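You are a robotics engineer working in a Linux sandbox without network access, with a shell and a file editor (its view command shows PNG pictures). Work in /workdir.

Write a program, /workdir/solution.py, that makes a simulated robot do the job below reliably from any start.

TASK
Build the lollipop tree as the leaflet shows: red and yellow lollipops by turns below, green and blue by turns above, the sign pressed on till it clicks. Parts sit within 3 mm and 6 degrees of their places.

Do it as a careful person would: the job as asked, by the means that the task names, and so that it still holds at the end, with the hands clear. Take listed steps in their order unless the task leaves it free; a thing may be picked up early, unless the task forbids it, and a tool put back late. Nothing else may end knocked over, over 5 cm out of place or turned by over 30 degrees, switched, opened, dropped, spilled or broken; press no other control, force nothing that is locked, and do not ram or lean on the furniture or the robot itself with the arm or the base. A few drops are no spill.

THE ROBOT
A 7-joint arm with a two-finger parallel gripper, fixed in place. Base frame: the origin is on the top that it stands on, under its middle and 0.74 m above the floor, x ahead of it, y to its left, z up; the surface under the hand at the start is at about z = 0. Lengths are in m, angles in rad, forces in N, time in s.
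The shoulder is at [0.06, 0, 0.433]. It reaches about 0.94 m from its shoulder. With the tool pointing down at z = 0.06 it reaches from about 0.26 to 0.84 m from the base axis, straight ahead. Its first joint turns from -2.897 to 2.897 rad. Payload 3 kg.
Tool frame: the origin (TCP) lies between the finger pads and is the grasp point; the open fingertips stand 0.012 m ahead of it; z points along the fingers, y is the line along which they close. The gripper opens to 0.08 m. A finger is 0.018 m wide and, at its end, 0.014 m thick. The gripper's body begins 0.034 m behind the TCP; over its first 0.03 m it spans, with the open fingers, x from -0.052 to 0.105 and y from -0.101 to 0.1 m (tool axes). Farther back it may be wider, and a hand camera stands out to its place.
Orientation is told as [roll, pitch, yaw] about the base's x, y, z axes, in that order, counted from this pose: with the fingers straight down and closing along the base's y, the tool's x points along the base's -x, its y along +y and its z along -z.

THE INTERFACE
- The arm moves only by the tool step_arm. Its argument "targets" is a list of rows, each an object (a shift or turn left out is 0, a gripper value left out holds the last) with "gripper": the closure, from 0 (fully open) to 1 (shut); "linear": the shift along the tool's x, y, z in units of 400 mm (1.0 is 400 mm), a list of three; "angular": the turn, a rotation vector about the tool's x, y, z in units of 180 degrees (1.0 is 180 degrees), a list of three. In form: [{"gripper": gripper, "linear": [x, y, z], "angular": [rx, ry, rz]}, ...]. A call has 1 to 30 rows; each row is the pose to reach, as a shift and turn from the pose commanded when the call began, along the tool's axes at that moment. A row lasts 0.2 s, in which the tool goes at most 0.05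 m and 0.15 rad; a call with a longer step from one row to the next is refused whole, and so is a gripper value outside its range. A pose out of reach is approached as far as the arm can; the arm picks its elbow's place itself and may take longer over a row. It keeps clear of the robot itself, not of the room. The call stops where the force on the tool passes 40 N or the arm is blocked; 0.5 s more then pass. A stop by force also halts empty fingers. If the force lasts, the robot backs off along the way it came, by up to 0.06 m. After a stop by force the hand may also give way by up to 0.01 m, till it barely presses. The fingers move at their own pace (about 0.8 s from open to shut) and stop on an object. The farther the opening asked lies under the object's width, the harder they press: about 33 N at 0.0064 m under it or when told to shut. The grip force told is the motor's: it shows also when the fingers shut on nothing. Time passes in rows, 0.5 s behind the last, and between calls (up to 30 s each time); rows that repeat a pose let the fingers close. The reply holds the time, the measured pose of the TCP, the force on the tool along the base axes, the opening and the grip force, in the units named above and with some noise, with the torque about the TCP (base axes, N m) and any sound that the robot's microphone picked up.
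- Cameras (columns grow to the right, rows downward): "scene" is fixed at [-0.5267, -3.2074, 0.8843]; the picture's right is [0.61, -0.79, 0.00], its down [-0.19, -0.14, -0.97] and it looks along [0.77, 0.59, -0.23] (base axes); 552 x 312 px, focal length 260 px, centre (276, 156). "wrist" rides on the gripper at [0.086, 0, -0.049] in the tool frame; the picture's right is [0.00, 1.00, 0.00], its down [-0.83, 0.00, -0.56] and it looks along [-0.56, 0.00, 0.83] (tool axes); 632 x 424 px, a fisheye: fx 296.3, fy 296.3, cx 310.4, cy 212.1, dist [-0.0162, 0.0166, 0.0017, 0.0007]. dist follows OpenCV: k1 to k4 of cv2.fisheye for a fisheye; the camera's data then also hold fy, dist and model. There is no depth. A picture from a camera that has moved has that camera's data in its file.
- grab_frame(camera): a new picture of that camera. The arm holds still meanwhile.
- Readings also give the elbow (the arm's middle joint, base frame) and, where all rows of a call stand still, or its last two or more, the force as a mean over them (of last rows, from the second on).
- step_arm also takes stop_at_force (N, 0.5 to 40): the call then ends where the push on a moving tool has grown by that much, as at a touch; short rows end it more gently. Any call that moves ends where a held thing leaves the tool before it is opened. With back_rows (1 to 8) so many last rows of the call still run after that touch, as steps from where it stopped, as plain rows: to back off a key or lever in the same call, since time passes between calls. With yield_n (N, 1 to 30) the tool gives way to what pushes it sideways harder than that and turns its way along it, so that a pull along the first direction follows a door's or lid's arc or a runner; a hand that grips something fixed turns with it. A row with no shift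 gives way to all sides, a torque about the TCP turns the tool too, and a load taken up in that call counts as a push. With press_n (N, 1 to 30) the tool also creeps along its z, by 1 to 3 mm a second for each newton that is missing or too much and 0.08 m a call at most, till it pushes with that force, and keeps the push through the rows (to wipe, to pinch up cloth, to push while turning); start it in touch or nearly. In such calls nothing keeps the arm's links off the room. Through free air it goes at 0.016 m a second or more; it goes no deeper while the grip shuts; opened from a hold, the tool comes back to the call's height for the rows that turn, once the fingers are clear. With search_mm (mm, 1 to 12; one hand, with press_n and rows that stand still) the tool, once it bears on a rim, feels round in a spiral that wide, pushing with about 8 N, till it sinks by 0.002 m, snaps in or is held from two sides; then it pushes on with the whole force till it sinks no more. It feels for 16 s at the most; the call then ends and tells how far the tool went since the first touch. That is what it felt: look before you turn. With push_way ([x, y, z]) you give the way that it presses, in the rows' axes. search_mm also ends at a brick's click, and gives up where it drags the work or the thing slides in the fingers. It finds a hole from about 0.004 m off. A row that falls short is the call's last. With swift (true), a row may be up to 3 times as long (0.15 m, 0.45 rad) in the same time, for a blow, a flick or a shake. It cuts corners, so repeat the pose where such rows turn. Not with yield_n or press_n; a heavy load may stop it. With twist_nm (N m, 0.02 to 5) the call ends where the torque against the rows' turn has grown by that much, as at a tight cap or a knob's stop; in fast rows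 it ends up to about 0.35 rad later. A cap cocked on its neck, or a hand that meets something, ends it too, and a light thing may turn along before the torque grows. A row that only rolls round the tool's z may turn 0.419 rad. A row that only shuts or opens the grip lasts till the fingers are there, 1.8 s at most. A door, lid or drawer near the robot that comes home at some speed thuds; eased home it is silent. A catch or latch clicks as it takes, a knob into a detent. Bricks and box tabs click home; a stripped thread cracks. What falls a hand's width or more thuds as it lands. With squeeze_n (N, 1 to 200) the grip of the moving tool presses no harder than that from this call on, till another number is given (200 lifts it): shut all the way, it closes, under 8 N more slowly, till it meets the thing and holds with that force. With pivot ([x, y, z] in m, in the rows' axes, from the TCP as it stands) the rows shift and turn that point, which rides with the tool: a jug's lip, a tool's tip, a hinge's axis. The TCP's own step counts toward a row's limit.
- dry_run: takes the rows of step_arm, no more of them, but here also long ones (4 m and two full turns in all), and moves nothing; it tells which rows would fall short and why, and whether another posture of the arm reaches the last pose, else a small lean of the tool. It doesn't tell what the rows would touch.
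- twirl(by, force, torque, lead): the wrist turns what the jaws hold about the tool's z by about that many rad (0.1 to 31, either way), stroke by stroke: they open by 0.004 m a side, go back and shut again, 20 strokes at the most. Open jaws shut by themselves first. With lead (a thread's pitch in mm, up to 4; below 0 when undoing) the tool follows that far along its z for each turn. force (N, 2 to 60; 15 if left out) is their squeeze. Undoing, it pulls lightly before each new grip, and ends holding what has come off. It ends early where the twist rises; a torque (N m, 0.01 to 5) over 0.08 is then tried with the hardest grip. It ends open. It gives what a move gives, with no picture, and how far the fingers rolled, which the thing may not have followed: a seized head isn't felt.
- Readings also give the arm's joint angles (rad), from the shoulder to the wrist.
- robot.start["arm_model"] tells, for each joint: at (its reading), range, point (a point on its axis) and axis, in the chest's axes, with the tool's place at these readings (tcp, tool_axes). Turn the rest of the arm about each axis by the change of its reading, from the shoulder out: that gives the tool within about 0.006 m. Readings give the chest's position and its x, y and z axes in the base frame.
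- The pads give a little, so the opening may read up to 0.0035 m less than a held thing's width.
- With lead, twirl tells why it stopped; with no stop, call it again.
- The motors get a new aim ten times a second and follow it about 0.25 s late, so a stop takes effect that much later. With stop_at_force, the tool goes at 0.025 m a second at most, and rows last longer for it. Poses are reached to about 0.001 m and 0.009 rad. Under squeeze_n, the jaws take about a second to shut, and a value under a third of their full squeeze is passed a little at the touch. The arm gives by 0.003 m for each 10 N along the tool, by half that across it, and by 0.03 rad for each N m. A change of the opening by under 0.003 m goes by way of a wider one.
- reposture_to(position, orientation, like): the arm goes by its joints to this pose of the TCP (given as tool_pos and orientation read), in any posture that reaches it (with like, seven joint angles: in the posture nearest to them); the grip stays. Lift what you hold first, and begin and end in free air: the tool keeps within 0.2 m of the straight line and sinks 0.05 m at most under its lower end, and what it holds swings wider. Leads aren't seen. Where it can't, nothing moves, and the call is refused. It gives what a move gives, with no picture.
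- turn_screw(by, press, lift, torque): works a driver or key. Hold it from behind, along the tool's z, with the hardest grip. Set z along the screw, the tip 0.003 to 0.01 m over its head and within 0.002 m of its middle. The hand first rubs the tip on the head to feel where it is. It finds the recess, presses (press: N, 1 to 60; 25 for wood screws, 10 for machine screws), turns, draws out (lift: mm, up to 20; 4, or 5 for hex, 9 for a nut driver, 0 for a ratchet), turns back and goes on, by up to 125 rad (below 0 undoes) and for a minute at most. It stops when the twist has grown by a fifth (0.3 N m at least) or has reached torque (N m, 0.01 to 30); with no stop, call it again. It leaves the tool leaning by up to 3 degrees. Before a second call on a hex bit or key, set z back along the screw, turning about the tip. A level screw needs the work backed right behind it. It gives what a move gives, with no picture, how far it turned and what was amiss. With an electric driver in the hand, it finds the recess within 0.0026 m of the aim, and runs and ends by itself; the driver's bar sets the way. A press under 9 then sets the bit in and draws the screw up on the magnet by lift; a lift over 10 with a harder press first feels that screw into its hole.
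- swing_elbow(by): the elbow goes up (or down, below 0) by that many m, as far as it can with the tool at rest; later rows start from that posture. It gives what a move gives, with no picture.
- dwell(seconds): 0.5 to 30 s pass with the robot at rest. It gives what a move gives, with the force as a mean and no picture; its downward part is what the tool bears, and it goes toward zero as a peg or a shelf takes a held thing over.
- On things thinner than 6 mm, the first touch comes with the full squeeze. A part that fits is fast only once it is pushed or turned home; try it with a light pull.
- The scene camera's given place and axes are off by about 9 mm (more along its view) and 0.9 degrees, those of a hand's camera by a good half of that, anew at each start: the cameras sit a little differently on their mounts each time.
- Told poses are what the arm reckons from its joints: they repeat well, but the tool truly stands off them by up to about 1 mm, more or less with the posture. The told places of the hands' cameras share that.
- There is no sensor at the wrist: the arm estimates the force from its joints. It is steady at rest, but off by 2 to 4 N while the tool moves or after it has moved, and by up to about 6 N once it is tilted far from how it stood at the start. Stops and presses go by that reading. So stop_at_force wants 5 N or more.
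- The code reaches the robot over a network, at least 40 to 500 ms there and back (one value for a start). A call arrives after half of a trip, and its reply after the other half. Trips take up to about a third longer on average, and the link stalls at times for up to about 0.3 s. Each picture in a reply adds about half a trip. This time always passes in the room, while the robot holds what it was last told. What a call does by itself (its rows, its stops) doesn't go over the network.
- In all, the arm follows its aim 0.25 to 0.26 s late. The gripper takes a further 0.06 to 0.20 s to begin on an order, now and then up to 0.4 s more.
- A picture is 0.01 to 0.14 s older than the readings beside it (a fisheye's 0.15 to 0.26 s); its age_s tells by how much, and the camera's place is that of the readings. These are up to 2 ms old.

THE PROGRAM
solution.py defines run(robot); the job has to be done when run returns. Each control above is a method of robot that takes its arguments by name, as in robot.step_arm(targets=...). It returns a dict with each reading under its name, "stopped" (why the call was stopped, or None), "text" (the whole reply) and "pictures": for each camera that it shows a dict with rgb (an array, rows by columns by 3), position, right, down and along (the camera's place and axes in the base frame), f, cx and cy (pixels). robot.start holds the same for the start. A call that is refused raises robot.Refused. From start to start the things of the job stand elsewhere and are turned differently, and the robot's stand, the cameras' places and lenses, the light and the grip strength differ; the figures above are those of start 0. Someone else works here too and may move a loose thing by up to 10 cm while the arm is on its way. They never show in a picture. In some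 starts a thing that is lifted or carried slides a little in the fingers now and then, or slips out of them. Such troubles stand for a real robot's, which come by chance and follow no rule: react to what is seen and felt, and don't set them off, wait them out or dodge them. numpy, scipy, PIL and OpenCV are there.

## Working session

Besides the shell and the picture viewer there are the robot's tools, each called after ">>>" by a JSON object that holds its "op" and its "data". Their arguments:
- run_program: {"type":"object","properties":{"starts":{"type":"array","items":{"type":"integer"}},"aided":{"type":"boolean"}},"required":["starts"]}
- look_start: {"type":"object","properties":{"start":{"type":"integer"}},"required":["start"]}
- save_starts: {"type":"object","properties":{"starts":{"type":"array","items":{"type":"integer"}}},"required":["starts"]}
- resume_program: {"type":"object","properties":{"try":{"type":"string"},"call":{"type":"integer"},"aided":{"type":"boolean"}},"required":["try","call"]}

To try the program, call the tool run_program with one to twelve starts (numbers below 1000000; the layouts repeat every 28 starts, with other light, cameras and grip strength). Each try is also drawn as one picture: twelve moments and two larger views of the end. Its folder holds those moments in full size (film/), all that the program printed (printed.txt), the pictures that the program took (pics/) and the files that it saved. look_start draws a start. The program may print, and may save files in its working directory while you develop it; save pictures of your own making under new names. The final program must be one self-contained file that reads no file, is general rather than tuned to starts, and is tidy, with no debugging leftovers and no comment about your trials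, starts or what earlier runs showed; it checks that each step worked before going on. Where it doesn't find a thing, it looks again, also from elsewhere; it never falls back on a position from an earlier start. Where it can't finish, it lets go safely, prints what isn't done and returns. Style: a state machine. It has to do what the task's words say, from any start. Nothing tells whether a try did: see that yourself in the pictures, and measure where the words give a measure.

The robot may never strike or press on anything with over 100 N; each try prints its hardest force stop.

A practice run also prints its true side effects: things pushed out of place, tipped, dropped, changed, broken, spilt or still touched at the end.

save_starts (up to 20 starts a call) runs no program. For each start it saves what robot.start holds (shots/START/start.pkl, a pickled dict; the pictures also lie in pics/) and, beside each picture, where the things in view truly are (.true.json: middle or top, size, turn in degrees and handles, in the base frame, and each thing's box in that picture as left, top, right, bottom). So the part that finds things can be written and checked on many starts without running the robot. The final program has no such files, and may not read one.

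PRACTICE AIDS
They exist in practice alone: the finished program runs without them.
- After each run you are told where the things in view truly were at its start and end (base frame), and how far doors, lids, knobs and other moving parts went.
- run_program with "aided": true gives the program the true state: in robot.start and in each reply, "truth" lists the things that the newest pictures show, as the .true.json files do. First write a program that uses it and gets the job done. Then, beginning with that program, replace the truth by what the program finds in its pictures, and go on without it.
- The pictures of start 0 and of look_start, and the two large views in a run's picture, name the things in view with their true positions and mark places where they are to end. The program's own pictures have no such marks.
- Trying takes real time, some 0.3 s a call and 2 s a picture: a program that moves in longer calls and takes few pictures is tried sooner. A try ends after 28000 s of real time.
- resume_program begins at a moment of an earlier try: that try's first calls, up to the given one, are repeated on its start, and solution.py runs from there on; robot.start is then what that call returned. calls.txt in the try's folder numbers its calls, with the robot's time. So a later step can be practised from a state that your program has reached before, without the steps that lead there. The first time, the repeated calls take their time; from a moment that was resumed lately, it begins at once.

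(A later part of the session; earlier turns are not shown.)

```bash
cd /workdir; cat src/57* src/60*; cat harness.py rec.py mk.sh build.sh
```

```text
# ---------------------------------------------------------------- grips

FULL_TURN = np.arange(0, 2 * np.pi, np.pi / 18)
BACK_OFF = Pose(p=(0, 0, -0.035))
LOOSE_TOP = 0.125
ENTRY_GAP = 0.008


class Grip:
    """How a part is taken: where on its axis, how far short of that the tool stays, how wide the
    part is there, how far the fingers open, and the tool's leans (pitch, roll) against that axis.
    A part that isn't round names the yaws from which it may be taken."""

    def __init__(self, height, short, width, opening, pitches, rolls=(0.0,), yaws=FULL_TURN):
        self.height, self.short, self.width, self.opening, self.yaws = height, short, width, opening, yaws
        self.leans = sorted(((pitch, roll) for pitch in pitches for roll in rolls), key=lean_cost)

    def tool(self, yaw, lean):
        """The tool's pose in the part's frame."""
        return Pose(tool_axes(yaw, *lean), self.height * UP) @ Pose(p=-self.short * UP)

    def askew(self, yaw):
        """How far the closing fingers turn the part, which they do to the sign's flat disc."""
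        return wrap(yaw, np.pi) if self is GRIPS[SIGN] else 0.0


def lean_cost(lean):
    return 1.5 * lean[0] ** 2 + 4 * lean[1] ** 2


STEEP = (0.6, 0.7, 0.8, 0.9, 1.0, 1.2, 1.5)
SQUARE_ON = np.array([0, np.pi])
TIER_PITCHES = (0, 0.15, 0.3, -0.2, -0.35)
GRIPS = {LARGE_TIER: Grip(0.034, 0, 0.026, 0.04, TIER_PITCHES),
         SMALL_TIER: Grip(0.03, 0, 0.026, 0.038, TIER_PITCHES),
         SPACER: Grip(0.04, 0, 0.0216, 0.036, (0, 0.25, 0.45, 0.6, 0.75, -0.3)),
         SIGN: Grip(SIGN_MIDDLE, 0.012, 0.008, 0.066, (0, 0.25, 0.45, 0.6, 0.75, 0.9, -0.3),
                    yaws=np.add.outer(SQUARE_ON, np.arange(-5, 6) * np.pi / 18).ravel())}
LYING_GRIPS = {SPACER: Grip(0.026, 0.009, 0.0216, 0.036, STEEP, (0, 0.15, -0.15)),
               SIGN: Grip(0.012, 0.01, 0.0186, 0.034, STEEP, (0, 0.15, -0.15), SQUARE_ON + np.pi / 2)}
for lollipop in LOLLIPOPS.values():
    GRIPS[lollipop] = Grip(0, 0.005, 0.032, 0.041, (-0.38, -0.3, -0.2, 0, 0.2, 0.3, 0.4, 0.5, 0.6, 0.8),
                           (0, 0.15, -0.15, 0.3, -0.3))
    LYING_GRIPS[lollipop] = Grip(0, 0.006, 0.032, 0.046, (0.4, 0.5) + STEEP, (0, 0.3, -0.3))


def grip_for(part):
    return GRIPS[part.shape] if part.stands() else LYING_GRIPS.get(part.shape, GRIPS[part.shape])


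def pick_route(part, grip, yaw, lean):
    grasp = part.pose @ grip.tool(yaw, lean)
    out = outwards(grasp.p)
    off = grasp.shifted(0.035 * (part.pose.axis if part.stands() else UP))
    rise = max(LOOSE_TOP - 0.035 - part.bottom(), 0.02)
    hover = off.shifted(rise * UP + unit(out) * np.clip(0.27 - norm(out), 0, 0.04))
    return Route(hover, grasp @ BACK_OFF, grasp, off, (grip, yaw, lean), 2 * grip.askew(yaw) ** 2)


def pick_routes(part, lean):
    grip = grip_for(part)
    routes = [pick_route(part, grip, yaw, lean) for yaw in grip.yaws]
    return [route for route in routes if route.contact.axis[2] < -0.5]


def pole_route(tree, shape, hold, yaw):
    """The way onto the pole, as far down as the palm allows. The yaw counts from the part below."""
    goal = tree.seat(shape, tree.guide.pose.yaw + yaw)
    seated = goal @ hold.inverse()
    entry = seated.shifted(UP * (POLE_TOP + ENTRY_GAP - goal.p[2]))
    into_palm = seated.inverse()(goal.p * FLAT + POLE_TOP * UP)[2] + PALM - 0.002 - 0.005 * norm(seated.axis * FLAT)
    end = seated if shape is SIGN else seated.shifted(UP * max(into_palm / seated.axis[2], 0))
    return Route(entry.shifted(0.04 * UP), entry, end, end @ BACK_OFF, yaw, 0.0)


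def socket_route(tree, hold, socket, spin):
    """The way into a socket. A tier that hangs askew levels under the push, which sets the depth."""
    goal = tree.lollipop_seat(*socket) @ upright((0, 0, 0), spin)
    seated = goal @ hold.inverse()
    entry = seated.shifted(goal.axis * (SOCKET_DEPTH + ENTRY_GAP))
    end = seated.shifted(goal.axis * (goal.axis @ (tree.lollipop_seat(*socket, level=True).p - goal.p)))
    outward = unit(end.R[:, 0] * FLAT) @ unit(goal.axis * FLAT)
    return Route(entry.shifted(goal.axis * 0.04), entry, end, end @ BACK_OFF, spin, 1 - outward)


def home_route(tree, load, socket, choice):
    return socket_route(tree, load.pose, socket, choice) if socket else pole_route(tree, load.shape, load.pose, choice)


def home_routes(tree, load, socket):
    """The ways by which a part so held may go to its place."""
    eighths, foot = np.arange(8) * np.pi / 4, tree.stack[0].pose
    turns = {LARGE_TIER: eighths + np.pi / 8 + bearing(foot.p) - foot.yaw, SMALL_TIER: eighths, SIGN: eighths[::2]}
    routes = [home_route(tree, load, socket, choice) for choice in turns.get(load.shape, FULL_TURN)]
    return [route for route in routes if route.cost < 0.95]


def rest_routes(load, spot):
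    """Ways to set a held part down on the table: standing if it can stand, else as flat as the hand
    gets it. A lying part is best taken up again if its lower end points away from the robot."""
    routes, shape, hold = [], load.shape, load.pose
    lean = np.arctan2(-hold.axis[0], -hold.axis[2])
    stands = shape in SEATS and lean < 0.65
    for yaw in FULL_TURN[::2]:
        if stands:
            axes = turn(UP * yaw) @ turn_onto(hold.axis, UP)
        else:
            axes = tool_axes(yaw, max(lean - (1.57 if shape in SEATS else 1.4), -0.75))
        part = Part(shape, Pose(axes) @ hold)
        contact = Pose(axes, spot - part.middle() * FLAT + (0.001 - part.bottom()) * UP)
        astray = 0 if stands else 1 + unit(part.pose.axis * FLAT) @ unit(outwards(spot))
        routes.append(Route(contact.shifted(LOOSE_TOP * UP), contact.shifted(0.02 * UP), contact, contact @ BACK_OFF,
                            yaw, 2 * astray))
    return routes
# ---------------------------------------------------------------- the bench

CHART_REACH = 0.75
WALL_RADIUS = 50.0
TRAVEL_HEIGHT, HIGH_TRAVEL = 0.33, 0.42


def nearest_views(point, views, most=8):
    shown = [view for view in views if view.shows(point[None])[0]] or views
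    return sorted(shown, key=lambda view: norm(view.pose.p - point))[:most]


class Bench:
    """What stands on the table, as last seen, and the ways between these things."""

    def __init__(self, kinematics):
        self.kinematics, self.tree, self.table = kinematics, None, None
        self.loose, self.blocks, self.spots = [], [], []
        self.leaflet = self.carton = self.wall = NO_BEADS
        self.failed_routes = []

    def parts(self, but=None):
        on_tree = self.tree.parts() if self.tree else []
        return [part for part in on_tree + self.loose + self.blocks if part is not but]

    def beads(self, pole=True):
        beads = np.vstack([ROBOT_BEADS, self.wall, self.leaflet, self.carton] + [part.beads() for part in self.parts()])
        return beads if pole else beads[norm((beads[:, :3] - self.tree.guide.pose.p) * FLAT) > 0.002]

    # ---- seeing

    def calibrate(self, views, place):
        """Solves the camera's seat and colour from views of the foot and the tiers, and finds the table
        and the wall behind it, as one huge bead. Tells whether the foot is truly at that place."""
        rig, parts = views[0].rig, [Part(FOOT, upright(place))]
        fit(parts, views, reaches=(12, 8, 5, 3), calibrate=True)
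        rig.gains = table_gains(views, parts[0])
        if likeness(parts[0], views, within=2.0) < 0.4:
            rig.error, rig.gains = np.zeros(6), None
            return False
        self.tree, self.table = Tree(parts[0]), table_frame(Chart(views, place, CHART_REACH), place)
        self.wall = np.append(self.table([TABLE_DEPTH + WALL_RADIUS, 0, 0.4]), WALL_RADIUS)[None]
        chart = Chart(views, place, CHART_REACH, self.table)
        for shape in TIER_PAINTS:
            parts += [part for score, part in self.standing(shape, chart)[:1] if score > 0.6]
            fit(parts, views, reaches=(4, 3, 2, 2), calibrate=True)
        return True

    def standing(self, shape, chart):
        """What may be parts of this shape that stand as they were laid out: (likeness, part), best first."""
        found = []
        for place in standing_places(shape, chart):
            others = self.tree.parts() + ([] if shape in SEATS else [Part(BLOCK_PIECE, upright(place * FLAT))])
            reaches = (8, 5, 3, 2) if shape in SEATS else (4, 3, 2, 2)
            part, score = best_fit(shape, [upright(place, yaw) for yaw in shape.spins()],
                                   nearest_views(place, chart.views), others, reaches=reaches, within=1.8)
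            found += [(score, part)] if score > (0.7 if shape in SEATS else 0.25) else []
        return sorted(found, key=lambda entry: -entry[0])

    def fallen(self, shape, chart):
        """Like standing, for parts that have come down anyhow or have stuck on the pole."""
        places = fallen_places(shape, chart)
        trials = [fallen_poses(shape, place, nearest_views(place, chart.views)) for place in places]
        if shape in self.tree.unstacked()[:1]:
            trials.append([upright(self.tree.seat(shape).p * FLAT + z * UP, yaw) for yaw in shape.spins()
                           for z in np.arange(POLE_TOP - 0.004, SEATS[shape], -0.012)])
        found = []
        for poses in filter(None, trials):
            part, score = best_fit(shape, poses, nearest_views(poses[0].p, chart.views), self.tree.parts(), ANYHOW,
                                   within=1.5)
            found += [(score, Part(shape, part.pose, astray=True))] if score > 0.45 else []
        return found

    def plausible(self, part):
        """Whether the part is not known already, no print on leaflet or carton, and not often tried in vain."""
        middle, printed = part.middle(), np.vstack([self.leaflet, self.carton])
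        known = [other.middle() for other in self.parts() if other.shape.paint == part.shape.paint]
        return (all(norm(place - middle) > 0.02 for place in known)
                and np.all(norm(printed[:, :3] - middle) > printed[:, 3] + 0.005)
                and sum(norm(route.contact.p - middle) < 0.035 for route in self.failed_routes) < 4)

    def take_stock(self, views, load, clicked):
        """Reads the whole table from the views; tells whether the tree was found."""
        chart = Chart(views, self.table([0.3, 0, 0]), CHART_REACH, self.table)
        if not self.tree.locate(chart, clicked):
            return False
        self.leaflet = max(leaflet_beads(chart), self.leaflet, key=len)
        self.carton = carton_beads(chart, self.tree.guide.pose.p)
        self.loose = []
        for shape, count in self.tree.lacking().items():
            count -= bool(load and load.shape is shape)
            found = self.standing(shape, chart)
            if sum(score > 0.5 for score, _ in found) < count:
                found += self.fallen(shape, chart)
            for _, part in sorted(found, key=lambda entry: -entry[0]):
                if count and self.plausible(part):
                    self.loose.append(part)
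                    count -= 1
        places = [part.pose.p * FLAT for part in self.loose if part.shape not in SEATS and not part.astray]
        self.blocks = [block for block in self.blocks if all(norm(block.pose.p - place) > 0.01 for place in places)]
        self.blocks += [Part(BLOCK_PIECE, upright(place)) for place in places]
        self.spots = free_spots(chart, self.beads())
        return True

    # ---- planning

    def outlook_place(self, place):
        """The place nearest to this one over which the hand is well within reach and away from the wall."""
        place = place - max(self.table.inverse()(place)[0] - TABLE_DEPTH + 0.25, 0) * self.table.R[:, 0]
        return SHOULDER * FLAT + unit(outwards(place)) * np.clip(norm(outwards(place)), 0.3, 0.68)

    def travel(self, start, goal, gap, load):
        """A load is carried low, so that it would not fall far."""
        height = HIGH_TRAVEL if load and not len(self.leaflet) else 0.15 if load else TRAVEL_HEIGHT
        return travel_plan(self.kinematics, start, goal, height, gap, load, self.beads())

    def best(self, routes, gap, beads):
        for route in routes:
            route.cost += sum(route.resembles(failed) for failed in self.failed_routes)
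        return best_route(self.kinematics, routes, gap, beads)

    def way_home(self, load, grip, socket):
        return self.best(home_routes(self.tree, load, socket), grip.opening, self.beads(pole=bool(socket)))

    def way_down(self, load, grip):
        routes = (self.best(rest_routes(load, spot), grip.opening, self.beads()) for spot in self.spots)
        return min(filter(None, routes), key=lambda route: route.cost, default=None)

    def way_to_take(self, parts, socket, onward=True):
        """Of parts that are alike, the one that is best taken and the route to it. With onward, it is
        taken in such a way that it can go on to its place."""
        best, least, beads = None, np.inf, self.beads()
        for lean in grip_for(parts[0]).leans if parts else ():
            grip, cost = grip_for(parts[0]), lean_cost(lean)
            if onward and cost + 0.2 < least:
                home = self.way_home(Part(parts[0].shape, grip.tool(0.0, lean).inverse()), grip, socket)
                cost += home.cost if home else np.inf
            for part in parts:
                route = cost + 0.2 < least and self.best(pick_routes(part, lean), grip.opening, beads)
                if route and cost + route.cost < least:
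                    best, least = (part, route, socket), cost + route.cost
        return best

    def plans(self):
        """Ways to go on: (part, route to it, socket) or None. Parts that are astray come first, while
        the choice of sockets is widest, be it only to lay them down better. The last resort is to
        clear away what stands next to a part that can't be got at."""
        wanted = self.tree.wanted()
        astray = [part for part in self.loose if part.astray and part.shape in dict(wanted)]
        for part in astray:
            yield from (self.way_to_take([part], socket) for shape, socket in wanted if shape is part.shape)
        for part in astray:
            yield self.way_to_take([part], None, onward=False)
        for shape, socket in wanted:
            yield self.way_to_take([part for part in self.loose if part.shape is shape and not part.astray], socket)
        due = [part for part in self.loose if part.shape in dict(wanted)]
        for part in self.loose:
            if not part.astray and any(norm(part.middle() - other.middle()) < 0.08 for other in due):
                yield self.way_to_take([part], None, onward=False)


# ================= DEV HARNESS
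import pickle as _pk, time as _tm, sys as _sys, traceback as _tb
class _Rec:
    def __init__(s, robot):
        s._r, s.start, s.Refused, s.n, s.clock = robot, robot.start, robot.Refused, 0, 0
        s.f = open('rec.pkl', 'wb'); _pk.dump(('start', {}, robot.start), s.f)
    def __getattr__(s, name):
        def f(**kw):
            s.n += 1
            try: r = getattr(s._r, name)(**kw)
            except s.Refused as e:
                _pk.dump((name, kw, str(e)), s.f); _log('   REFUSED', name, e); raise
            _pk.dump((name, kw, r), s.f); s.f.flush()
            if r.get('stopped') or r.get('heard'): _log('   call', s.n, name, 'stopped:', (r.get('stopped') or '')[:60], 'heard:', r.get('heard'), r.get('contact_force'))
            s.clock = r.get('clock', getattr(s, 'clock', 0))
            return r
        return f
_LOG = None
def _log(*a):
    print(*a, file=_LOG or _sys.stdout, flush=True)
def _f(p): return np.round(np.array(p) * 1000, 1).tolist()
_print = print
def _instrument(rec):
    g = globals()
    def wrap_state(name):
        fn = getattr(Job, name)
        def w(self, *a, **k):
            t = _tm.time(); n = rec.n
            _log(f'[{n}] t={getattr(rec, "clock", 0):.0f} {name}', self.part.shape.name if self.part else '')
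            _SNAP[n] = (name, _dumps(self)); _pk.dump((n, name, _SNAP[n][1]), _SF); _SF.flush()
            try: r = fn(self, *a, **k)
            except Setback as e: _log('   SETBACK', e, '|', (self.arm.stopped or '')[:70]); raise
            if name in ('choose', 'carry') and r.__name__ in ('approach', 'align'): _log('   route', self.part.shape.name, _f(self.part.pose.p), _fmt(self.socket), _fmt(self.route.choice), round(self.route.cost, 2), np.round(self.route.posture, 2), f'{_tm.time() - t:.1f}s')
            if name == 'take_stock': b = self.bench; _log('   loose', [(p.shape.name[:6] + '!' * p.astray, _f(p.pose.p)) for p in b.loose], 'foot', _f(b.tree.stack[0].pose.p), 'err', _f(self.arm.rig.error), 'stack', [round(np.degrees(p.pose.yaw)) for p in b.tree.stack], 'filled', len(b.tree.filled), 'leaflet', len(b.leaflet), 'spots', len(b.spots), f'{_tm.time() - t:.1f}s')
            return r
        w.__name__ = name; setattr(Job, name, w)
    for name in _STATES: 
        if hasattr(Job, name): wrap_state(name)
    bf = g['best_fit']
    def best_fit(shape, poses, views, *a, **k):
        p, s = bf(shape, poses, views, *a, **k)
        if len(views) <= 3:
            d = poses[0].inverse() @ p.pose; held = views[0].told is views[0].rig.seat
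            _log(f'   fit@{rec.n} {"held " * held}{shape.name} x{len(poses)} score {s:.2f} shift', _f(p.pose.p - poses[0].p), 'turn', np.round(np.degrees(turn_of(d.R)), 1).tolist())
        if True:
            _FITS.append((rec.n, shape.name + '*' * (views[0].told is views[0].rig.seat), p.pose.R, p.pose.p, poses[0].R, poses[0].p, s, views[0].rig.error, views[0].rig.gains, views[0].rig.seat.R, views[0].rig.seat.p))
        return p, s
    g['best_fit'] = best_fit
    def after(owner, name, show):
        fn = getattr(owner, name) if owner else g[name]
        def w(*a, **k):
            r = fn(*a, **k); _log('   ' + name, show(r, *a)); return r
        setattr(owner, name, w) if owner else g.__setitem__(name, w)
    after(Job, 'push', lambda r, *a: round(r * 1000, 1))
    after(Tree, 'twist', lambda r, *a: round(np.degrees(r), 1))
    after(Bench, 'travel', lambda r, *a: r and [round(float(p.p[2]), 2) for p in a[0].kinematics.poses(np.array(r))])
    sp = g['support']
    def support(part, *a, **k):
        r = sp(part, *a, **k)
        if part.shape is POLE_END: _log('   pole', r)
        return r
    g['support'] = support
def _fmt(c):
    if isinstance(c, tuple): return '(' + ' '.join(_fmt(x) for x in c) + ')'
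    return c.name if isinstance(c, Shape) else '' if c is None or isinstance(c, Grip) else str(round(float(c), 2))
_FITS = []; _SNAP = {}; _SF = None
import io as _io
_SH = {s.name: s for s in [FOOT, LARGE_TIER, SMALL_TIER, SPACER, SIGN, BLOCK_PIECE, *LOLLIPOPS.values()]}
_GR = list(GRIPS.values()) + list(LYING_GRIPS.values())
def _dumps(job):
    f = _io.BytesIO(); p = _pk.Pickler(f)
    def pid(o):
        if isinstance(o, Shape): return ('shape', o.name)
        if isinstance(o, Grip): return ('grip', _GR.index(o))
        if isinstance(o, _Rec): return ('robot',)
        if isinstance(o, View): return ('none',)
        if isinstance(o, type) and o.__name__ in globals() and globals()[o.__name__] is o: return ('class', o.__name__)
        if o is job: return ('job',)
    p.persistent_id = pid; p.dump(job.__dict__); return f.getvalue()
def _loads(b, rec):
    job = Job.__new__(Job); u = _pk.Unpickler(_io.BytesIO(b))
    u.persistent_load = lambda k: {'shape': lambda: _SH[k[1]], 'robot': lambda: rec, 'grip': lambda: _GR[k[1]], 'none': lambda: None, 'class': lambda: globals()[k[1]], 'job': lambda: job}[k[0]]()
    job.__dict__.update(u.load()); return job
def _snaps(run):
    out = []
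    with open(f'/workdir/runs/{run}/states.pkl', 'rb') as f:
        while True:
            try: out.append(_pk.load(f))
            except Exception: return out
def _resume(rec, run, n, name=None):
    n, name, b = [s for s in _snaps(run) if s[0] == n and name in (None, s[1])][0]
    job = _loads(b, rec); rec.n = n
    _pk.dump(('resumed', {}, (run, n)), rec.f)
    if 'experiment' in globals(): return experiment(job)
    job.run(getattr(job, name))
_STATES = 'seek_foot survey search take_stock choose approach grasp gauge regauge carry lay_down align thread press_on plant release check recover finish'.split()
_run = run
def run(robot):
    global _LOG, _SF
    _SF = open('states.pkl', 'wb')
    _LOG = open('log.txt', 'w')
    rec = _Rec(robot); _instrument(rec); t = _tm.time()
    try: _resume(rec, *_RESUME) if '_RESUME' in globals() else _run(rec)
    except Exception: _log(_tb.format_exc()); print(_tb.format_exc()[-600:])
    _pk.dump(_FITS, open('fits.pkl', 'wb'))
    print('calls', rec.n, 'clock', rec.clock, 'real', round(_tm.time() - t))
from dev import *
import sys
np.set_printoptions(precision=2,suppress=True,linewidth=200)
SH={s.name:s for s in [FOOT,LARGE_TIER,SMALL_TIER,SPACER,SIGN,*LOLLIPOPS.values()]}
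def rundir(r): return (glob.glob('runs/'+r.replace('s','_start') if '_' not in r else 'runs/'+r) or sorted(glob.glob(f'runs/{r}*')))[-1]
class Run:
    def __init__(s,r):
        s.dir=rundir(r); s.calls=[]
        with open(s.dir+'/rec.pkl','rb') as f:
            while True:
                try: s.calls.append(pickle.load(f))
                except Exception: break
        if len(s.calls)>1 and s.calls[1][0]=='resumed':
            r,n=s.calls[1][2]; old=Run(r); s.calls=old.calls[:n+1]+s.calls[2:]; s.old=[f for f in old.fits if f[0]<=n]
        try: s.fits=getattr(s,'old',[])+pickle.load(open(s.dir+'/fits.pkl','rb'))
        except Exception: s.fits=[]
    def state(s,n):
        while not isinstance(s.calls[n][2],dict) or 'finger_gap' not in s.calls[n][2]: n-=1
        return s.calls[n][2]
    def looks(s): return [n for n,c in enumerate(s.calls) if c[0]=='grab_frame']
    def view(s,n):
        f=min(s.fits,key=lambda f:abs(f[0]-n)); rig=Rig(Pose(f[9],f[10])); rig.error,rig.gains=f[7],f[8]
        return View(s.calls[n][2]['pictures']['wrist'],rig,s.state(n)['finger_gap'])
    def parts(s,n,prior=False): return [Part(SH[f[1].rstrip('*')],(s.view(n).tool if f[1][-1]=='*' else Pose())@Pose(*(f[4:6] if prior else f[2:4]))) for f in s.fits if f[0]==n and f[1].rstrip('*') in SH]
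if __name__=='__main__':
    import os
    if os.path.exists('tmp/m1.png'): os.remove('tmp/m1.png')
    R=Run(sys.argv[1]); cols=int(sys.argv[2]); sc=float(sys.argv[3]); box=list(map(int,sys.argv[4].split(','))) if ',' in sys.argv[4] else None; ims=[]
    for a in sys.argv[5:]:
        n=min(R.looks(),key=lambda k:abs(k-int(a.rstrip('r')))); v=R.view(n); P=[] if a.endswith('r') else R.parts(n)
        im=draw(v,P,P,sc=sc)
        if box: x,y,w,h=[int(b*sc) for b in box]; im=np.ascontiguousarray(im[y:y+h,x:x+w])
        cv2.putText(im,a,(4,14),0,0.5,(0,255,255),1); ims.append(im)
    show.grid(ims,cols)
#!/bin/bash
# mk.sh [run call [state]] ; EXP=file adds an experiment(job)
cd /workdir; ./build.sh; cat core.py harness.py $EXP > solution.py
if [ -n "$1" ]; then echo "_RESUME = ('$1', $2${3:+, '$3'})" >> solution.py; fi
python3 -c "import solution"
#!/bin/bash
cd /workdir
python3 - <<'PY'
import glob
open('core.py','w').write('\n\n'.join(open(f).read() for f in sorted(glob.glob('src/*.py'))))
PY
```

```bash
cd /workdir; cat runs/020_start3/printed.txt | head -40; grep -n "" runs/020_start3/log.txt | sed -n 1,260p | cut -c1-220
```

```text
The small tier has slid in the fingers.
The small tier did not go onto the pole.
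The red lollipop has slid in the fingers.
The red lollipop has slid in the fingers.
The red lollipop has slid in the fingers.
The red lollipop has slid in the fingers.
The red lollipop has slid in the fingers.
The way to the tree was cut short.
The red lollipop has slipped out of the fingers.
The way to the tree was cut short.
The red lollipop has slipped out of the fingers.
The stick did not meet the bottom of its socket.
The stick did not meet the bottom of its socket.
The way to the tree was cut short.
The stick did not meet the bottom of its socket.
The stick did not meet the bottom of its socket.
The way to the tree was cut short.
Not on the tree: 4 x red lollipop, 3 x yellow lollipop, 2 x green lollipop, 2 x blue lollipop
calls 551 clock 1027.0 real 1020
1:[0] t=0 seek_foot 
2:   travel [0.33, 0.33, 0.41, 0.41]
3:   travel [0.41, 0.41, 0.41, 0.41]
4:   travel [0.41, 0.41, 0.41, 0.41]
5:   travel [0.41, 0.41, 0.41, 0.41]
6:   travel [0.41, 0.41, 0.33, 0.27]
7:   travel [0.27, 0.33, 0.33, 0.27]
8:   travel [0.27, 0.33, 0.33, 0.27]
9:   travel [0.27, 0.33, 0.33, 0.27]
10:[32] t=39 take_stock 
11:   fit@32 spacer x1 score 1.00 shift [-1.9, 0.9, 0.0] turn [0.0, 0.0, 0.0]
12:   fit@32 small tier x8 score 0.40 shift [-9.7, -4.4, 0.0] turn [0.0, -0.0, 69.1]
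13:   fit@32 sign x16 score 0.99 shift [-2.6, -0.0, 0.0] turn [0.0, 0.0, 102.5]
14:   fit@32 red lollipop x1 score 0.34 shift [-10.5, 1.0, -0.0] turn [0.0, 0.0, -0.0]
15:   loose [('large ', [749.1, -264.7, -0.0]), ('spacer', [397.7, 156.5, 12.0]), ('small ', [439.5, 30.3, 0.0]), ('sign', [353.0, 211.6, 12.0]), ('red lo', [671.1, -446.1, 89.0]), ('red lo', [267.2, -96.4, 89.0]), ('red
16:[32] t=39 choose 
17:   route large tier [749.1, -264.7, -0.0]  ( 2.97 (0.0 0.0)) 0.0 [-0.37  0.94 -0.    1.33 -0.    0.87 -3.23] 0.4s
18:[32] t=39 approach large tier
19:   travel [0.27, 0.33, 0.33, 0.16]
20:   fit@39 large tier x1 score 0.99 shift [0.1, -0.4, 0.1] turn [-0.0, 0.2, 0.1]
21:   fit@41 large tier x1 score 0.99 shift [-0.1, -0.0, 0.2] turn [0.0, -0.1, 0.0]
22:   fit@43 large tier x1 score 0.96 shift [-0.0, -0.0, -0.1] turn [-0.0, 0.1, 0.0]
23:[43] t=79 grasp large tier
24:[46] t=85 gauge large tier
25:   fit@47 held large tier x1 score 0.90 shift [-0.0, 0.2, -0.1] turn [-0.1, 0.1, -0.0]
26:[47] t=85 carry large tier
27:   travel [0.16, 0.21, 0.27, 0.27]
28:   route large tier [749.1, -265.2, 0.3]  2.47 0.0 [-0.31  0.15  0.    2.35  0.    0.64  0.53] 7.4s
29:[50] t=93 align large tier
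30:   fit@52 held large tier x1 score 0.98 shift [0.0, -0.0, 0.0] turn [-0.0, -0.1, 0.0]
31:   fit@52 foot x1 score 1.00 shift [-0.1, 0.0, 0.0] turn [0.0, 0.0, 0.0]
32:   fit@54 held large tier x1 score 0.95 shift [0.0, -0.0, 0.0] turn [-0.0, -0.1, 0.1]
33:   fit@54 foot x1 score 1.00 shift [0.0, -0.4, 0.0] turn [0.0, 0.0, 0.0]
34:[55] t=99 thread large tier
35:   push 0.0
36:[57] t=108 release large tier
37:[59] t=111 check large tier
38:   fit@60 large tier x1 score 0.94 shift [-0.1, 0.5, -0.1] turn [0.2, -0.0, 0.0]
39:[60] t=111 choose large tier
40:   route spacer [397.7, 156.5, 12.0]  ( 2.97 (0.25 0.0)) 0.02 [ 0.38  0.19  0.03  2.66  0.26  0.52 -2.8 ] 0.6s
41:[60] t=111 approach spacer
42:   travel [0.27, 0.33, 0.33, 0.17]
43:   fit@67 spacer x1 score 1.00 shift [-0.4, -2.9, -0.1] turn [-0.2, 0.6, 0.0]
44:   fit@69 spacer x1 score 1.00 shift [0.6, -0.2, 1.4] turn [0.3, 0.0, 0.0]
45:   fit@71 spacer x1 score 0.99 shift [0.2, -0.4, 0.1] turn [-0.3, -0.2, 0.0]
46:[71] t=130 grasp spacer
47:[74] t=135 gauge spacer
48:   fit@75 held spacer x1 score 0.86 shift [0.2, -0.3, 0.6] turn [0.5, -1.9, -0.0]
49:[75] t=135 carry spacer
50:   travel [0.17, 0.17, 0.27, 0.27]
51:   route spacer [398.2, 153.0, 13.4]  3.67 0.0 [-0.31  0.26  0.    2.11  0.    1.05 -3.13] 2.2s
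52:[76] t=138 align spacer
53:   fit@78 held spacer x1 score 1.00 shift [0.6, -0.2, -0.9] turn [0.1, 1.0, 0.0]
54:   fit@78 large tier x1 score 0.99 shift [0.4, 0.1, 0.1] turn [0.1, -0.1, 0.1]
55:   fit@80 held spacer x1 score 1.00 shift [0.2, -0.1, -0.7] turn [0.1, 1.8, 0.0]
56:   fit@80 large tier x1 score 0.97 shift [0.1, -0.4, 0.2] turn [0.0, -0.2, -0.0]
57:   fit@82 held spacer x1 score 1.00 shift [0.2, -0.1, -0.7] turn [0.2, 1.7, 0.0]
58:   fit@82 large tier x1 score 0.97 shift [-0.2, 0.3, 0.1] turn [-0.0, -0.2, -0.0]
59:[83] t=146 thread spacer
60:   push -0.3
61:[85] t=156 release spacer
62:[87] t=159 check spacer
63:   fit@88 spacer x1 score 0.75 shift [1.1, -0.8, 0.0] turn [-0.0, 0.0, 0.0]
64:[88] t=159 choose spacer
65:   route small tier [439.5, 30.3, 0.0]  ( 2.44 (0.0 0.0)) 0.13 [ 0.08  0.2  -0.    2.76 -0.    0.17 -1.82] 0.3s
66:[88] t=159 approach small tier
67:   travel [0.27, 0.33, 0.33, 0.16]
68:   fit@94 small tier x1 score 0.97 shift [-0.6, -2.2, 0.5] turn [-0.0, 0.2, -0.1]
69:   fit@96 small tier x1 score 0.97 shift [0.1, -0.3, 0.3] turn [0.1, 0.0, 0.0]
70:   fit@98 small tier x1 score 0.93 shift [-0.1, 0.0, -0.0] turn [0.1, -0.1, -0.0]
71:[98] t=176 grasp small tier
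72:[101] t=181 gauge small tier
73:   fit@102 held small tier x1 score 0.21 shift [-0.2, 0.5, -0.1] turn [-0.5, 0.2, -0.5]
74:   fit@102 held small tier x60 score 0.34 shift [-11.0, 1.1, 4.9] turn [2.4, 5.4, 6.6]
75:[102] t=181 carry small tier
76:   travel [0.16, 0.27, 0.27, 0.27]
77:   route small tier [438.9, 27.8, 0.7]  0.79 0.0 [-0.31  0.17  0.    2.3   0.02  0.78  0.38] 6.4s
78:[104] t=188 align small tier
79:   fit@106 held small tier x1 score 0.29 shift [1.6, -1.2, -1.7] turn [0.6, 1.0, -5.2]
80:   fit@106 held small tier x60 score 0.65 shift [11.9, 0.3, 6.0] turn [-10.4, -11.0, 0.6]
81:   SETBACK The small tier has slid in the fingers. | 
82:[106] t=189 recover small tier
83:[107] t=191 regauge small tier
84:   travel [0.27, 0.27, 0.27, 0.16]
85:[110] t=198 gauge small tier
86:   fit@111 held small tier x1 score 0.39 shift [2.3, -0.4, -1.0] turn [-1.6, -1.4, 2.4]
87:   fit@111 held small tier x60 score 0.43 shift [7.0, -0.6, -4.1] turn [4.0, 0.3, -1.1]
88:[111] t=198 carry small tier
89:   travel [0.16, 0.21, 0.27, 0.27]
90:   route small tier [438.9, 27.8, 0.7]  3.93 0.0 [-0.32  0.15  0.    2.38  0.    0.55 -2.72] 4.2s
91:[113] t=203 align small tier
92:   fit@115 held small tier x1 score 0.37 shift [1.6, 0.9, -0.9] turn [2.2, -0.1, 2.4]
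93:   fit@115 held small tier x60 score 0.38 shift [2.3, 0.7, -1.1] turn [1.8, -0.8, 1.5]
94:   fit@115 large tier x1 score 0.96 shift [-0.4, -0.4, 0.2] turn [0.2, 0.4, 0.1]
95:   fit@117 held small tier x1 score 0.33 shift [1.2, 0.3, -0.8] turn [1.2, -0.3, 0.8]
96:   fit@117 held small tier x60 score 0.35 shift [6.8, 2.5, 7.8] turn [0.9, 1.9, 0.2]
97:   fit@117 large tier x1 score 0.93 shift [-0.5, 0.2, 0.4] turn [0.1, 0.1, -0.1]
98:[118] t=210 thread small tier
99:   call 119 step_arm stopped: stopped in row 9: the force on the tool changed by as much a heard: None [-0.7, 0.2, 0.5]
100:   push 62.3
101:   SETBACK The small tier did not go onto the pole. | stopped in row 9: the force on the tool changed by as much as was aske
102:[119] t=213 recover small tier
103:[120] t=215 regauge small tier
104:   travel [0.27, 0.27, 0.21, 0.16]
105:[123] t=220 gauge small tier
106:   fit@124 held small tier x1 score 0.39 shift [0.5, -0.2, -0.4] turn [0.0, -0.2, -0.9]
107:   fit@124 held small tier x60 score 0.51 shift [8.3, -0.2, -3.9] turn [-1.0, -3.2, -9.6]
108:[124] t=220 carry small tier
109:   travel [0.16, 0.21, 0.26, 0.26]
110:   route small tier [438.9, 27.8, 0.7]  1.57 0.0 [-0.31  0.16 -0.    2.35 -0.01  0.64 -0.52] 5.8s
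111:[126] t=225 align small tier
112:   fit@128 held small tier x1 score 0.74 shift [0.9, 0.2, -0.1] turn [0.4, 0.0, -3.0]
113:   fit@128 held small tier x60 score 0.74 shift [1.0, 0.2, -0.1] turn [0.4, -0.0, -3.0]
114:   fit@128 large tier x1 score 0.99 shift [-0.2, 0.3, 0.2] turn [0.4, 0.0, -0.1]
115:   fit@130 held small tier x1 score 0.75 shift [0.9, 0.2, -0.1] turn [0.4, 0.1, -3.0]
116:   fit@130 held small tier x60 score 0.75 shift [0.9, 0.2, -0.1] turn [0.4, 0.1, -3.0]
117:   fit@130 large tier x1 score 0.99 shift [0.0, -0.2, 0.4] turn [0.2, -0.1, 0.1]
118:[131] t=233 thread small tier
119:   push 0.7
120:[133] t=241 release small tier
121:[135] t=245 check small tier
122:   fit@136 small tier x1 score 0.81 shift [1.5, 0.4, -0.3] turn [-0.0, 0.4, -3.2]
123:[136] t=245 choose small tier
124:   route sign [353.0, 211.6, 12.0]  ( 3.14 (0.25 0.0)) 0.03 [ 0.59  0.1   0.01  2.68  0.16  0.6  -2.9 ] 0.4s
125:[136] t=245 approach sign
126:   travel [0.26, 0.33, 0.33, 0.19]
127:   fit@142 sign x1 score 0.36 shift [-1.5, 0.4, -0.5] turn [1.2, 0.2, 4.6]
128:   fit@144 sign x1 score 0.56 shift [0.9, -5.5, -0.6] turn [-4.1, -0.4, 3.1]
129:   fit@146 sign x1 score 0.61 shift [0.3, -0.1, 0.5] turn [-0.0, -0.7, 0.3]
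130:[146] t=262 grasp sign
131:[149] t=268 gauge sign
132:   fit@150 held sign x1 score 0.95 shift [1.4, 0.3, -2.7] turn [0.4, 0.2, -0.5]
133:[150] t=268 carry sign
134:   travel [0.19, 0.19, 0.29, 0.29]
135:   route sign [352.7, 206.5, 11.3]  1.57 0.0 [-0.35  0.21  0.01  2.14  0.11  1.04 -2.82] 2.8s
136:[151] t=271 align sign
137:   fit@153 held sign x1 score 0.99 shift [-0.1, 0.1, 0.0] turn [-0.1, 0.2, -0.0]
138:   fit@153 small tier x1 score 0.82 shift [1.6, 0.1, 0.1] turn [-0.3, -0.0, -0.2]
139:   fit@155 held sign x1 score 0.93 shift [0.7, 0.0, -1.6] turn [-0.2, 0.8, 0.4]
140:   fit@155 small tier x1 score 0.82 shift [-0.3, -0.4, 0.2] turn [-0.3, 0.1, -0.0]
141:[156] t=276 press_on sign
142:   call 157 step_arm stopped: stopped in row 15: the force on the tool changed by as much  heard: snap [-2.1, 0.2, 0.6]
143:   push 1.0
144:[157] t=280 release sign
145:[159] t=283 check sign
146:   fit@160 sign x1 score 0.96 shift [-0.3, 0.1, 0.0] turn [0.0, -0.0, -0.5]
147:[160] t=283 choose sign
148:   route yellow lollipop [587.4, -401.6, 89.0] (large tier 1.0) ( 5.06 (-0.2 0.0)) 0.32 [-0.7   0.7   0.03  1.58  0.1   1.03  0.48] 3.5s
149:[160] t=283 approach yellow lollipop
150:   travel [0.29, 0.33, 0.33, 0.21]
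151:   fit@167 yellow lollipop x1 score 0.87 shift [0.8, 0.2, -0.0] turn [-0.0, -0.0, 0.0]
152:   fit@169 yellow lollipop x1 score 0.95 shift [-0.0, -0.4, 0.2] turn [0.2, -0.1, 0.2]
153:   fit@171 yellow lollipop x1 score 0.78 shift [0.0, 0.0, 0.5] turn [0.4, 0.1, 0.1]
154:[171] t=304 grasp yellow lollipop
155:[174] t=310 gauge yellow lollipop
156:   fit@175 held yellow lollipop x1 score 0.90 shift [-0.0, 0.3, -1.0] turn [-0.3, 0.2, -0.0]
157:[175] t=310 carry yellow lollipop
158:   travel [0.21, 0.27, 0.27, 0.2]
159:   route yellow lollipop [588.2, -401.8, 89.6] (large tier 1.0) 4.36 0.05 [-0.44  0.12  0.06  2.73  0.39  0.18 -0.87] 5.1s
160:[179] t=316 align yellow lollipop
161:   fit@181 held yellow lollipop x1 score 0.55 shift [0.1, 0.5, -0.1] turn [1.7, -2.0, 0.2]
162:   fit@181 held yellow lollipop x60 score 0.61 shift [-2.2, 0.2, 1.3] turn [-16.2, -5.9, -0.1]
163:   fit@181 large tier x1 score 0.89 shift [-2.0, 0.2, 0.5] turn [-0.2, -0.0, -0.0]
164:   fit@183 held yellow lollipop x1 score 0.55 shift [0.1, 1.0, 0.0] turn [1.9, -2.1, 0.2]
165:   fit@183 held yellow lollipop x60 score 0.52 shift [-2.0, 0.3, 1.1] turn [-16.2, -5.9, -0.1]
166:   fit@183 large tier x1 score 0.86 shift [-0.3, 0.1, 0.5] turn [-0.0, 0.2, -0.0]
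167:[184] t=323 plant yellow lollipop
168:   call 185 step_arm stopped: stopped in row 18: the force on the tool changed by as much  heard: None [-0.2, -0.3, 1.9]
169:   push 0.0
170:   fit@186 large tier x1 score 0.84 shift [0.9, -0.3, 0.1] turn [-1.5, 1.4, 0.9]
171:   twist -4.3
172:[187] t=329 release yellow lollipop
173:[189] t=332 check yellow lollipop
174:   fit@190 large tier x1 score 0.85 shift [-0.8, -0.2, 0.4] turn [-0.3, 0.3, -1.0]
175:[190] t=332 choose yellow lollipop
176:   route red lollipop [605.6, -466.3, 89.0] (large tier 0.0) ( 5.06 (-0.2 0.0)) 0.32 [-0.75  0.9   0.02  1.23  0.08  1.19  0.45] 3.9s
177:[190] t=332 approach red lollipop
178:   travel [0.2, 0.33, 0.33, 0.21]
179:   fit@197 red lollipop x1 score 0.46 shift [1.4, -1.7, -0.0] turn [-0.0, -0.0, -0.0]
180:   fit@199 red lollipop x1 score 0.70 shift [0.1, 0.0, -0.2] turn [-0.1, 0.5, -0.1]
181:   fit@201 red lollipop x1 score 0.72 shift [-0.1, -0.2, 0.1] turn [0.4, 0.1, 0.2]
182:[201] t=352 grasp red lollipop
183:[204] t=357 gauge red lollipop
184:   fit@205 held red lollipop x1 score 0.89 shift [0.0, 0.3, -0.2] turn [-0.0, -0.2, 0.0]
185:[205] t=357 carry red lollipop
186:   travel [0.22, 0.33, 0.58, 0.33, 0.2]
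187:   route red lollipop [607.0, -468.2, 88.8] (large tier 0.0) 4.36 0.14 [-0.19  0.11 -0.07  2.75 -0.41  0.15  0.9 ] 6.2s
188:[209] t=365 align red lollipop
189:   fit@211 held red lollipop x1 score 0.50 shift [-0.4, 0.6, -0.4] turn [0.9, -1.6, 0.1]
190:   fit@211 held red lollipop x60 score 0.69 shift [-2.8, -0.1, 1.2] turn [-22.1, -9.5, 0.2]
191:   SETBACK The red lollipop has slid in the fingers. | 
192:[211] t=366 recover red lollipop
193:[212] t=368 regauge red lollipop
194:   travel [0.2, 0.33, 0.58, 0.33, 0.22]
195:[217] t=377 gauge red lollipop
196:   fit@218 held red lollipop x1 score 0.89 shift [-0.0, -0.1, -0.1] turn [-0.0, -0.0, 0.0]
197:[218] t=377 carry red lollipop
198:   travel [0.21, 0.33, 0.58, 0.33, 0.2]
199:   route red lollipop [607.0, -468.2, 88.8] (large tier 0.0) 4.89 0.34 [-0.19  0.11 -0.06  2.7  -0.66  0.26  0.63] 6.8s
200:[222] t=385 align red lollipop
201:   fit@224 held red lollipop x1 score 0.56 shift [-0.3, 0.5, 0.2] turn [-2.3, -4.3, 0.1]
202:   fit@224 held red lollipop x60 score 0.67 shift [-3.1, 0.2, 1.9] turn [-21.7, -10.2, 0.3]
203:   SETBACK The red lollipop has slid in the fingers. | 
204:[224] t=386 recover red lollipop
205:[225] t=388 regauge red lollipop
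206:   travel [0.2, 0.33, 0.58, 0.33, 0.22]
207:[230] t=396 gauge red lollipop
208:   fit@231 held red lollipop x1 score 0.88 shift [0.0, 0.1, 0.0] turn [-0.1, 0.1, 0.0]
209:[231] t=396 carry red lollipop
210:   travel [0.21, 0.33, 0.58, 0.33, 0.2]
211:   route red lollipop [607.0, -468.2, 88.8] (large tier 0.0) 3.84 0.41 [-0.19  0.12 -0.02  2.8  -0.03  0.01  1.07] 6.0s
212:[235] t=404 align red lollipop
213:   fit@237 held red lollipop x1 score 0.63 shift [-0.5, -0.2, 0.2] turn [-13.5, -7.8, -0.0]
214:   fit@237 held red lollipop x60 score 0.60 shift [-0.7, 0.1, 0.7] turn [-22.2, -10.6, -0.2]
215:   SETBACK The red lollipop has slid in the fingers. | 
216:[237] t=405 recover red lollipop
217:[238] t=407 survey red lollipop
218:[239] t=407 search red lollipop
219:   travel [0.2, 0.33, 0.48, 0.48]
220:   travel [0.48, 0.48, 0.48, 0.48]
221:   travel [0.48, 0.48, 0.48, 0.48]
222:   travel [0.48, 0.48, 0.48, 0.48]
223:   travel [0.48, 0.48, 0.4, 0.4]
224:   travel [0.4, 0.4, 0.4, 0.4]
225:   travel [0.4, 0.4, 0.4, 0.4]
226:   travel [0.4, 0.4, 0.4, 0.4]
227:[264] t=440 take_stock red lollipop
228:   loose [('red lo', [190.3, -19.5, 89.0]), ('red lo', [671.9, -445.4, 89.0]), ('red lo', [267.9, -96.2, 89.0]), ('yellow', [647.8, -490.2, 89.0]), ('yellow', [252.0, -50.9, 89.0]), ('yellow', [219.3, -111.8, 89.0]),
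229:[264] t=440 regauge red lollipop
230:   travel [0.4, 0.4, 0.22, 0.22]
231:[267] t=461 gauge red lollipop
232:   fit@268 held red lollipop x1 score 0.83 shift [-0.0, -0.0, -0.2] turn [0.1, -0.2, -0.0]
233:[268] t=461 carry red lollipop
234:   travel [0.21, 0.33, 0.58, 0.33, 0.2]
235:   route red lollipop [607.0, -468.2, 88.8] (large tier 0.0) 4.36 1.15 [-0.18  0.12 -0.06  2.73 -0.4   0.17  0.9 ] 6.3s
236:[272] t=469 align red lollipop
237:   fit@274 held red lollipop x1 score 0.48 shift [0.1, -1.3, 0.7] turn [-1.9, 2.3, -0.0]
238:   fit@274 held red lollipop x60 score 0.63 shift [-7.6, 0.6, 5.2] turn [-20.5, -9.4, 0.6]
239:   SETBACK The red lollipop has slid in the fingers. | 
240:[274] t=470 recover red lollipop
241:[275] t=472 regauge red lollipop
242:   travel [0.2, 0.33, 0.58, 0.33, 0.22]
243:[280] t=480 gauge red lollipop
244:   fit@281 held red lollipop x1 score 0.82 shift [0.7, -0.0, 1.0] turn [1.4, 0.6, -0.0]
245:[281] t=480 carry red lollipop
246:   travel [0.21, 0.33, 0.58, 0.33, 0.2]
247:   route red lollipop [607.0, -468.2, 88.8] (large tier 0.0) 4.89 1.34 [-0.18  0.12 -0.07  2.7  -0.71  0.25  0.67] 7.2s
248:[285] t=488 align red lollipop
249:   fit@287 held red lollipop x1 score 0.48 shift [-0.0, 1.2, 0.1] turn [-2.4, -3.8, 0.1]
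250:   fit@287 held red lollipop x60 score 0.58 shift [-3.6, 0.3, 2.3] turn [-20.1, -7.8, 0.0]
251:   SETBACK The red lollipop has slid in the fingers. | 
252:[287] t=490 recover red lollipop
253:[288] t=491 regauge red lollipop
254:   travel [0.2, 0.33, 0.58, 0.33, 0.22]
255:[293] t=500 gauge red lollipop
256:   fit@294 held red lollipop x1 score 0.65 shift [0.0, -0.2, -0.5] turn [4.5, 1.6, 0.1]
257:   fit@294 held red lollipop x60 score 0.75 shift [-7.3, 0.7, 11.2] turn [10.0, 4.7, 0.0]
258:[294] t=500 carry red lollipop
259:   travel [0.21, 0.33, 0.58, 0.33, 0.21]
260:   call 298 reposture_to stopped: the held thing left the tool; the commanded pose is now the  heard: thud [-0.9, -0.2, 0.2]
```

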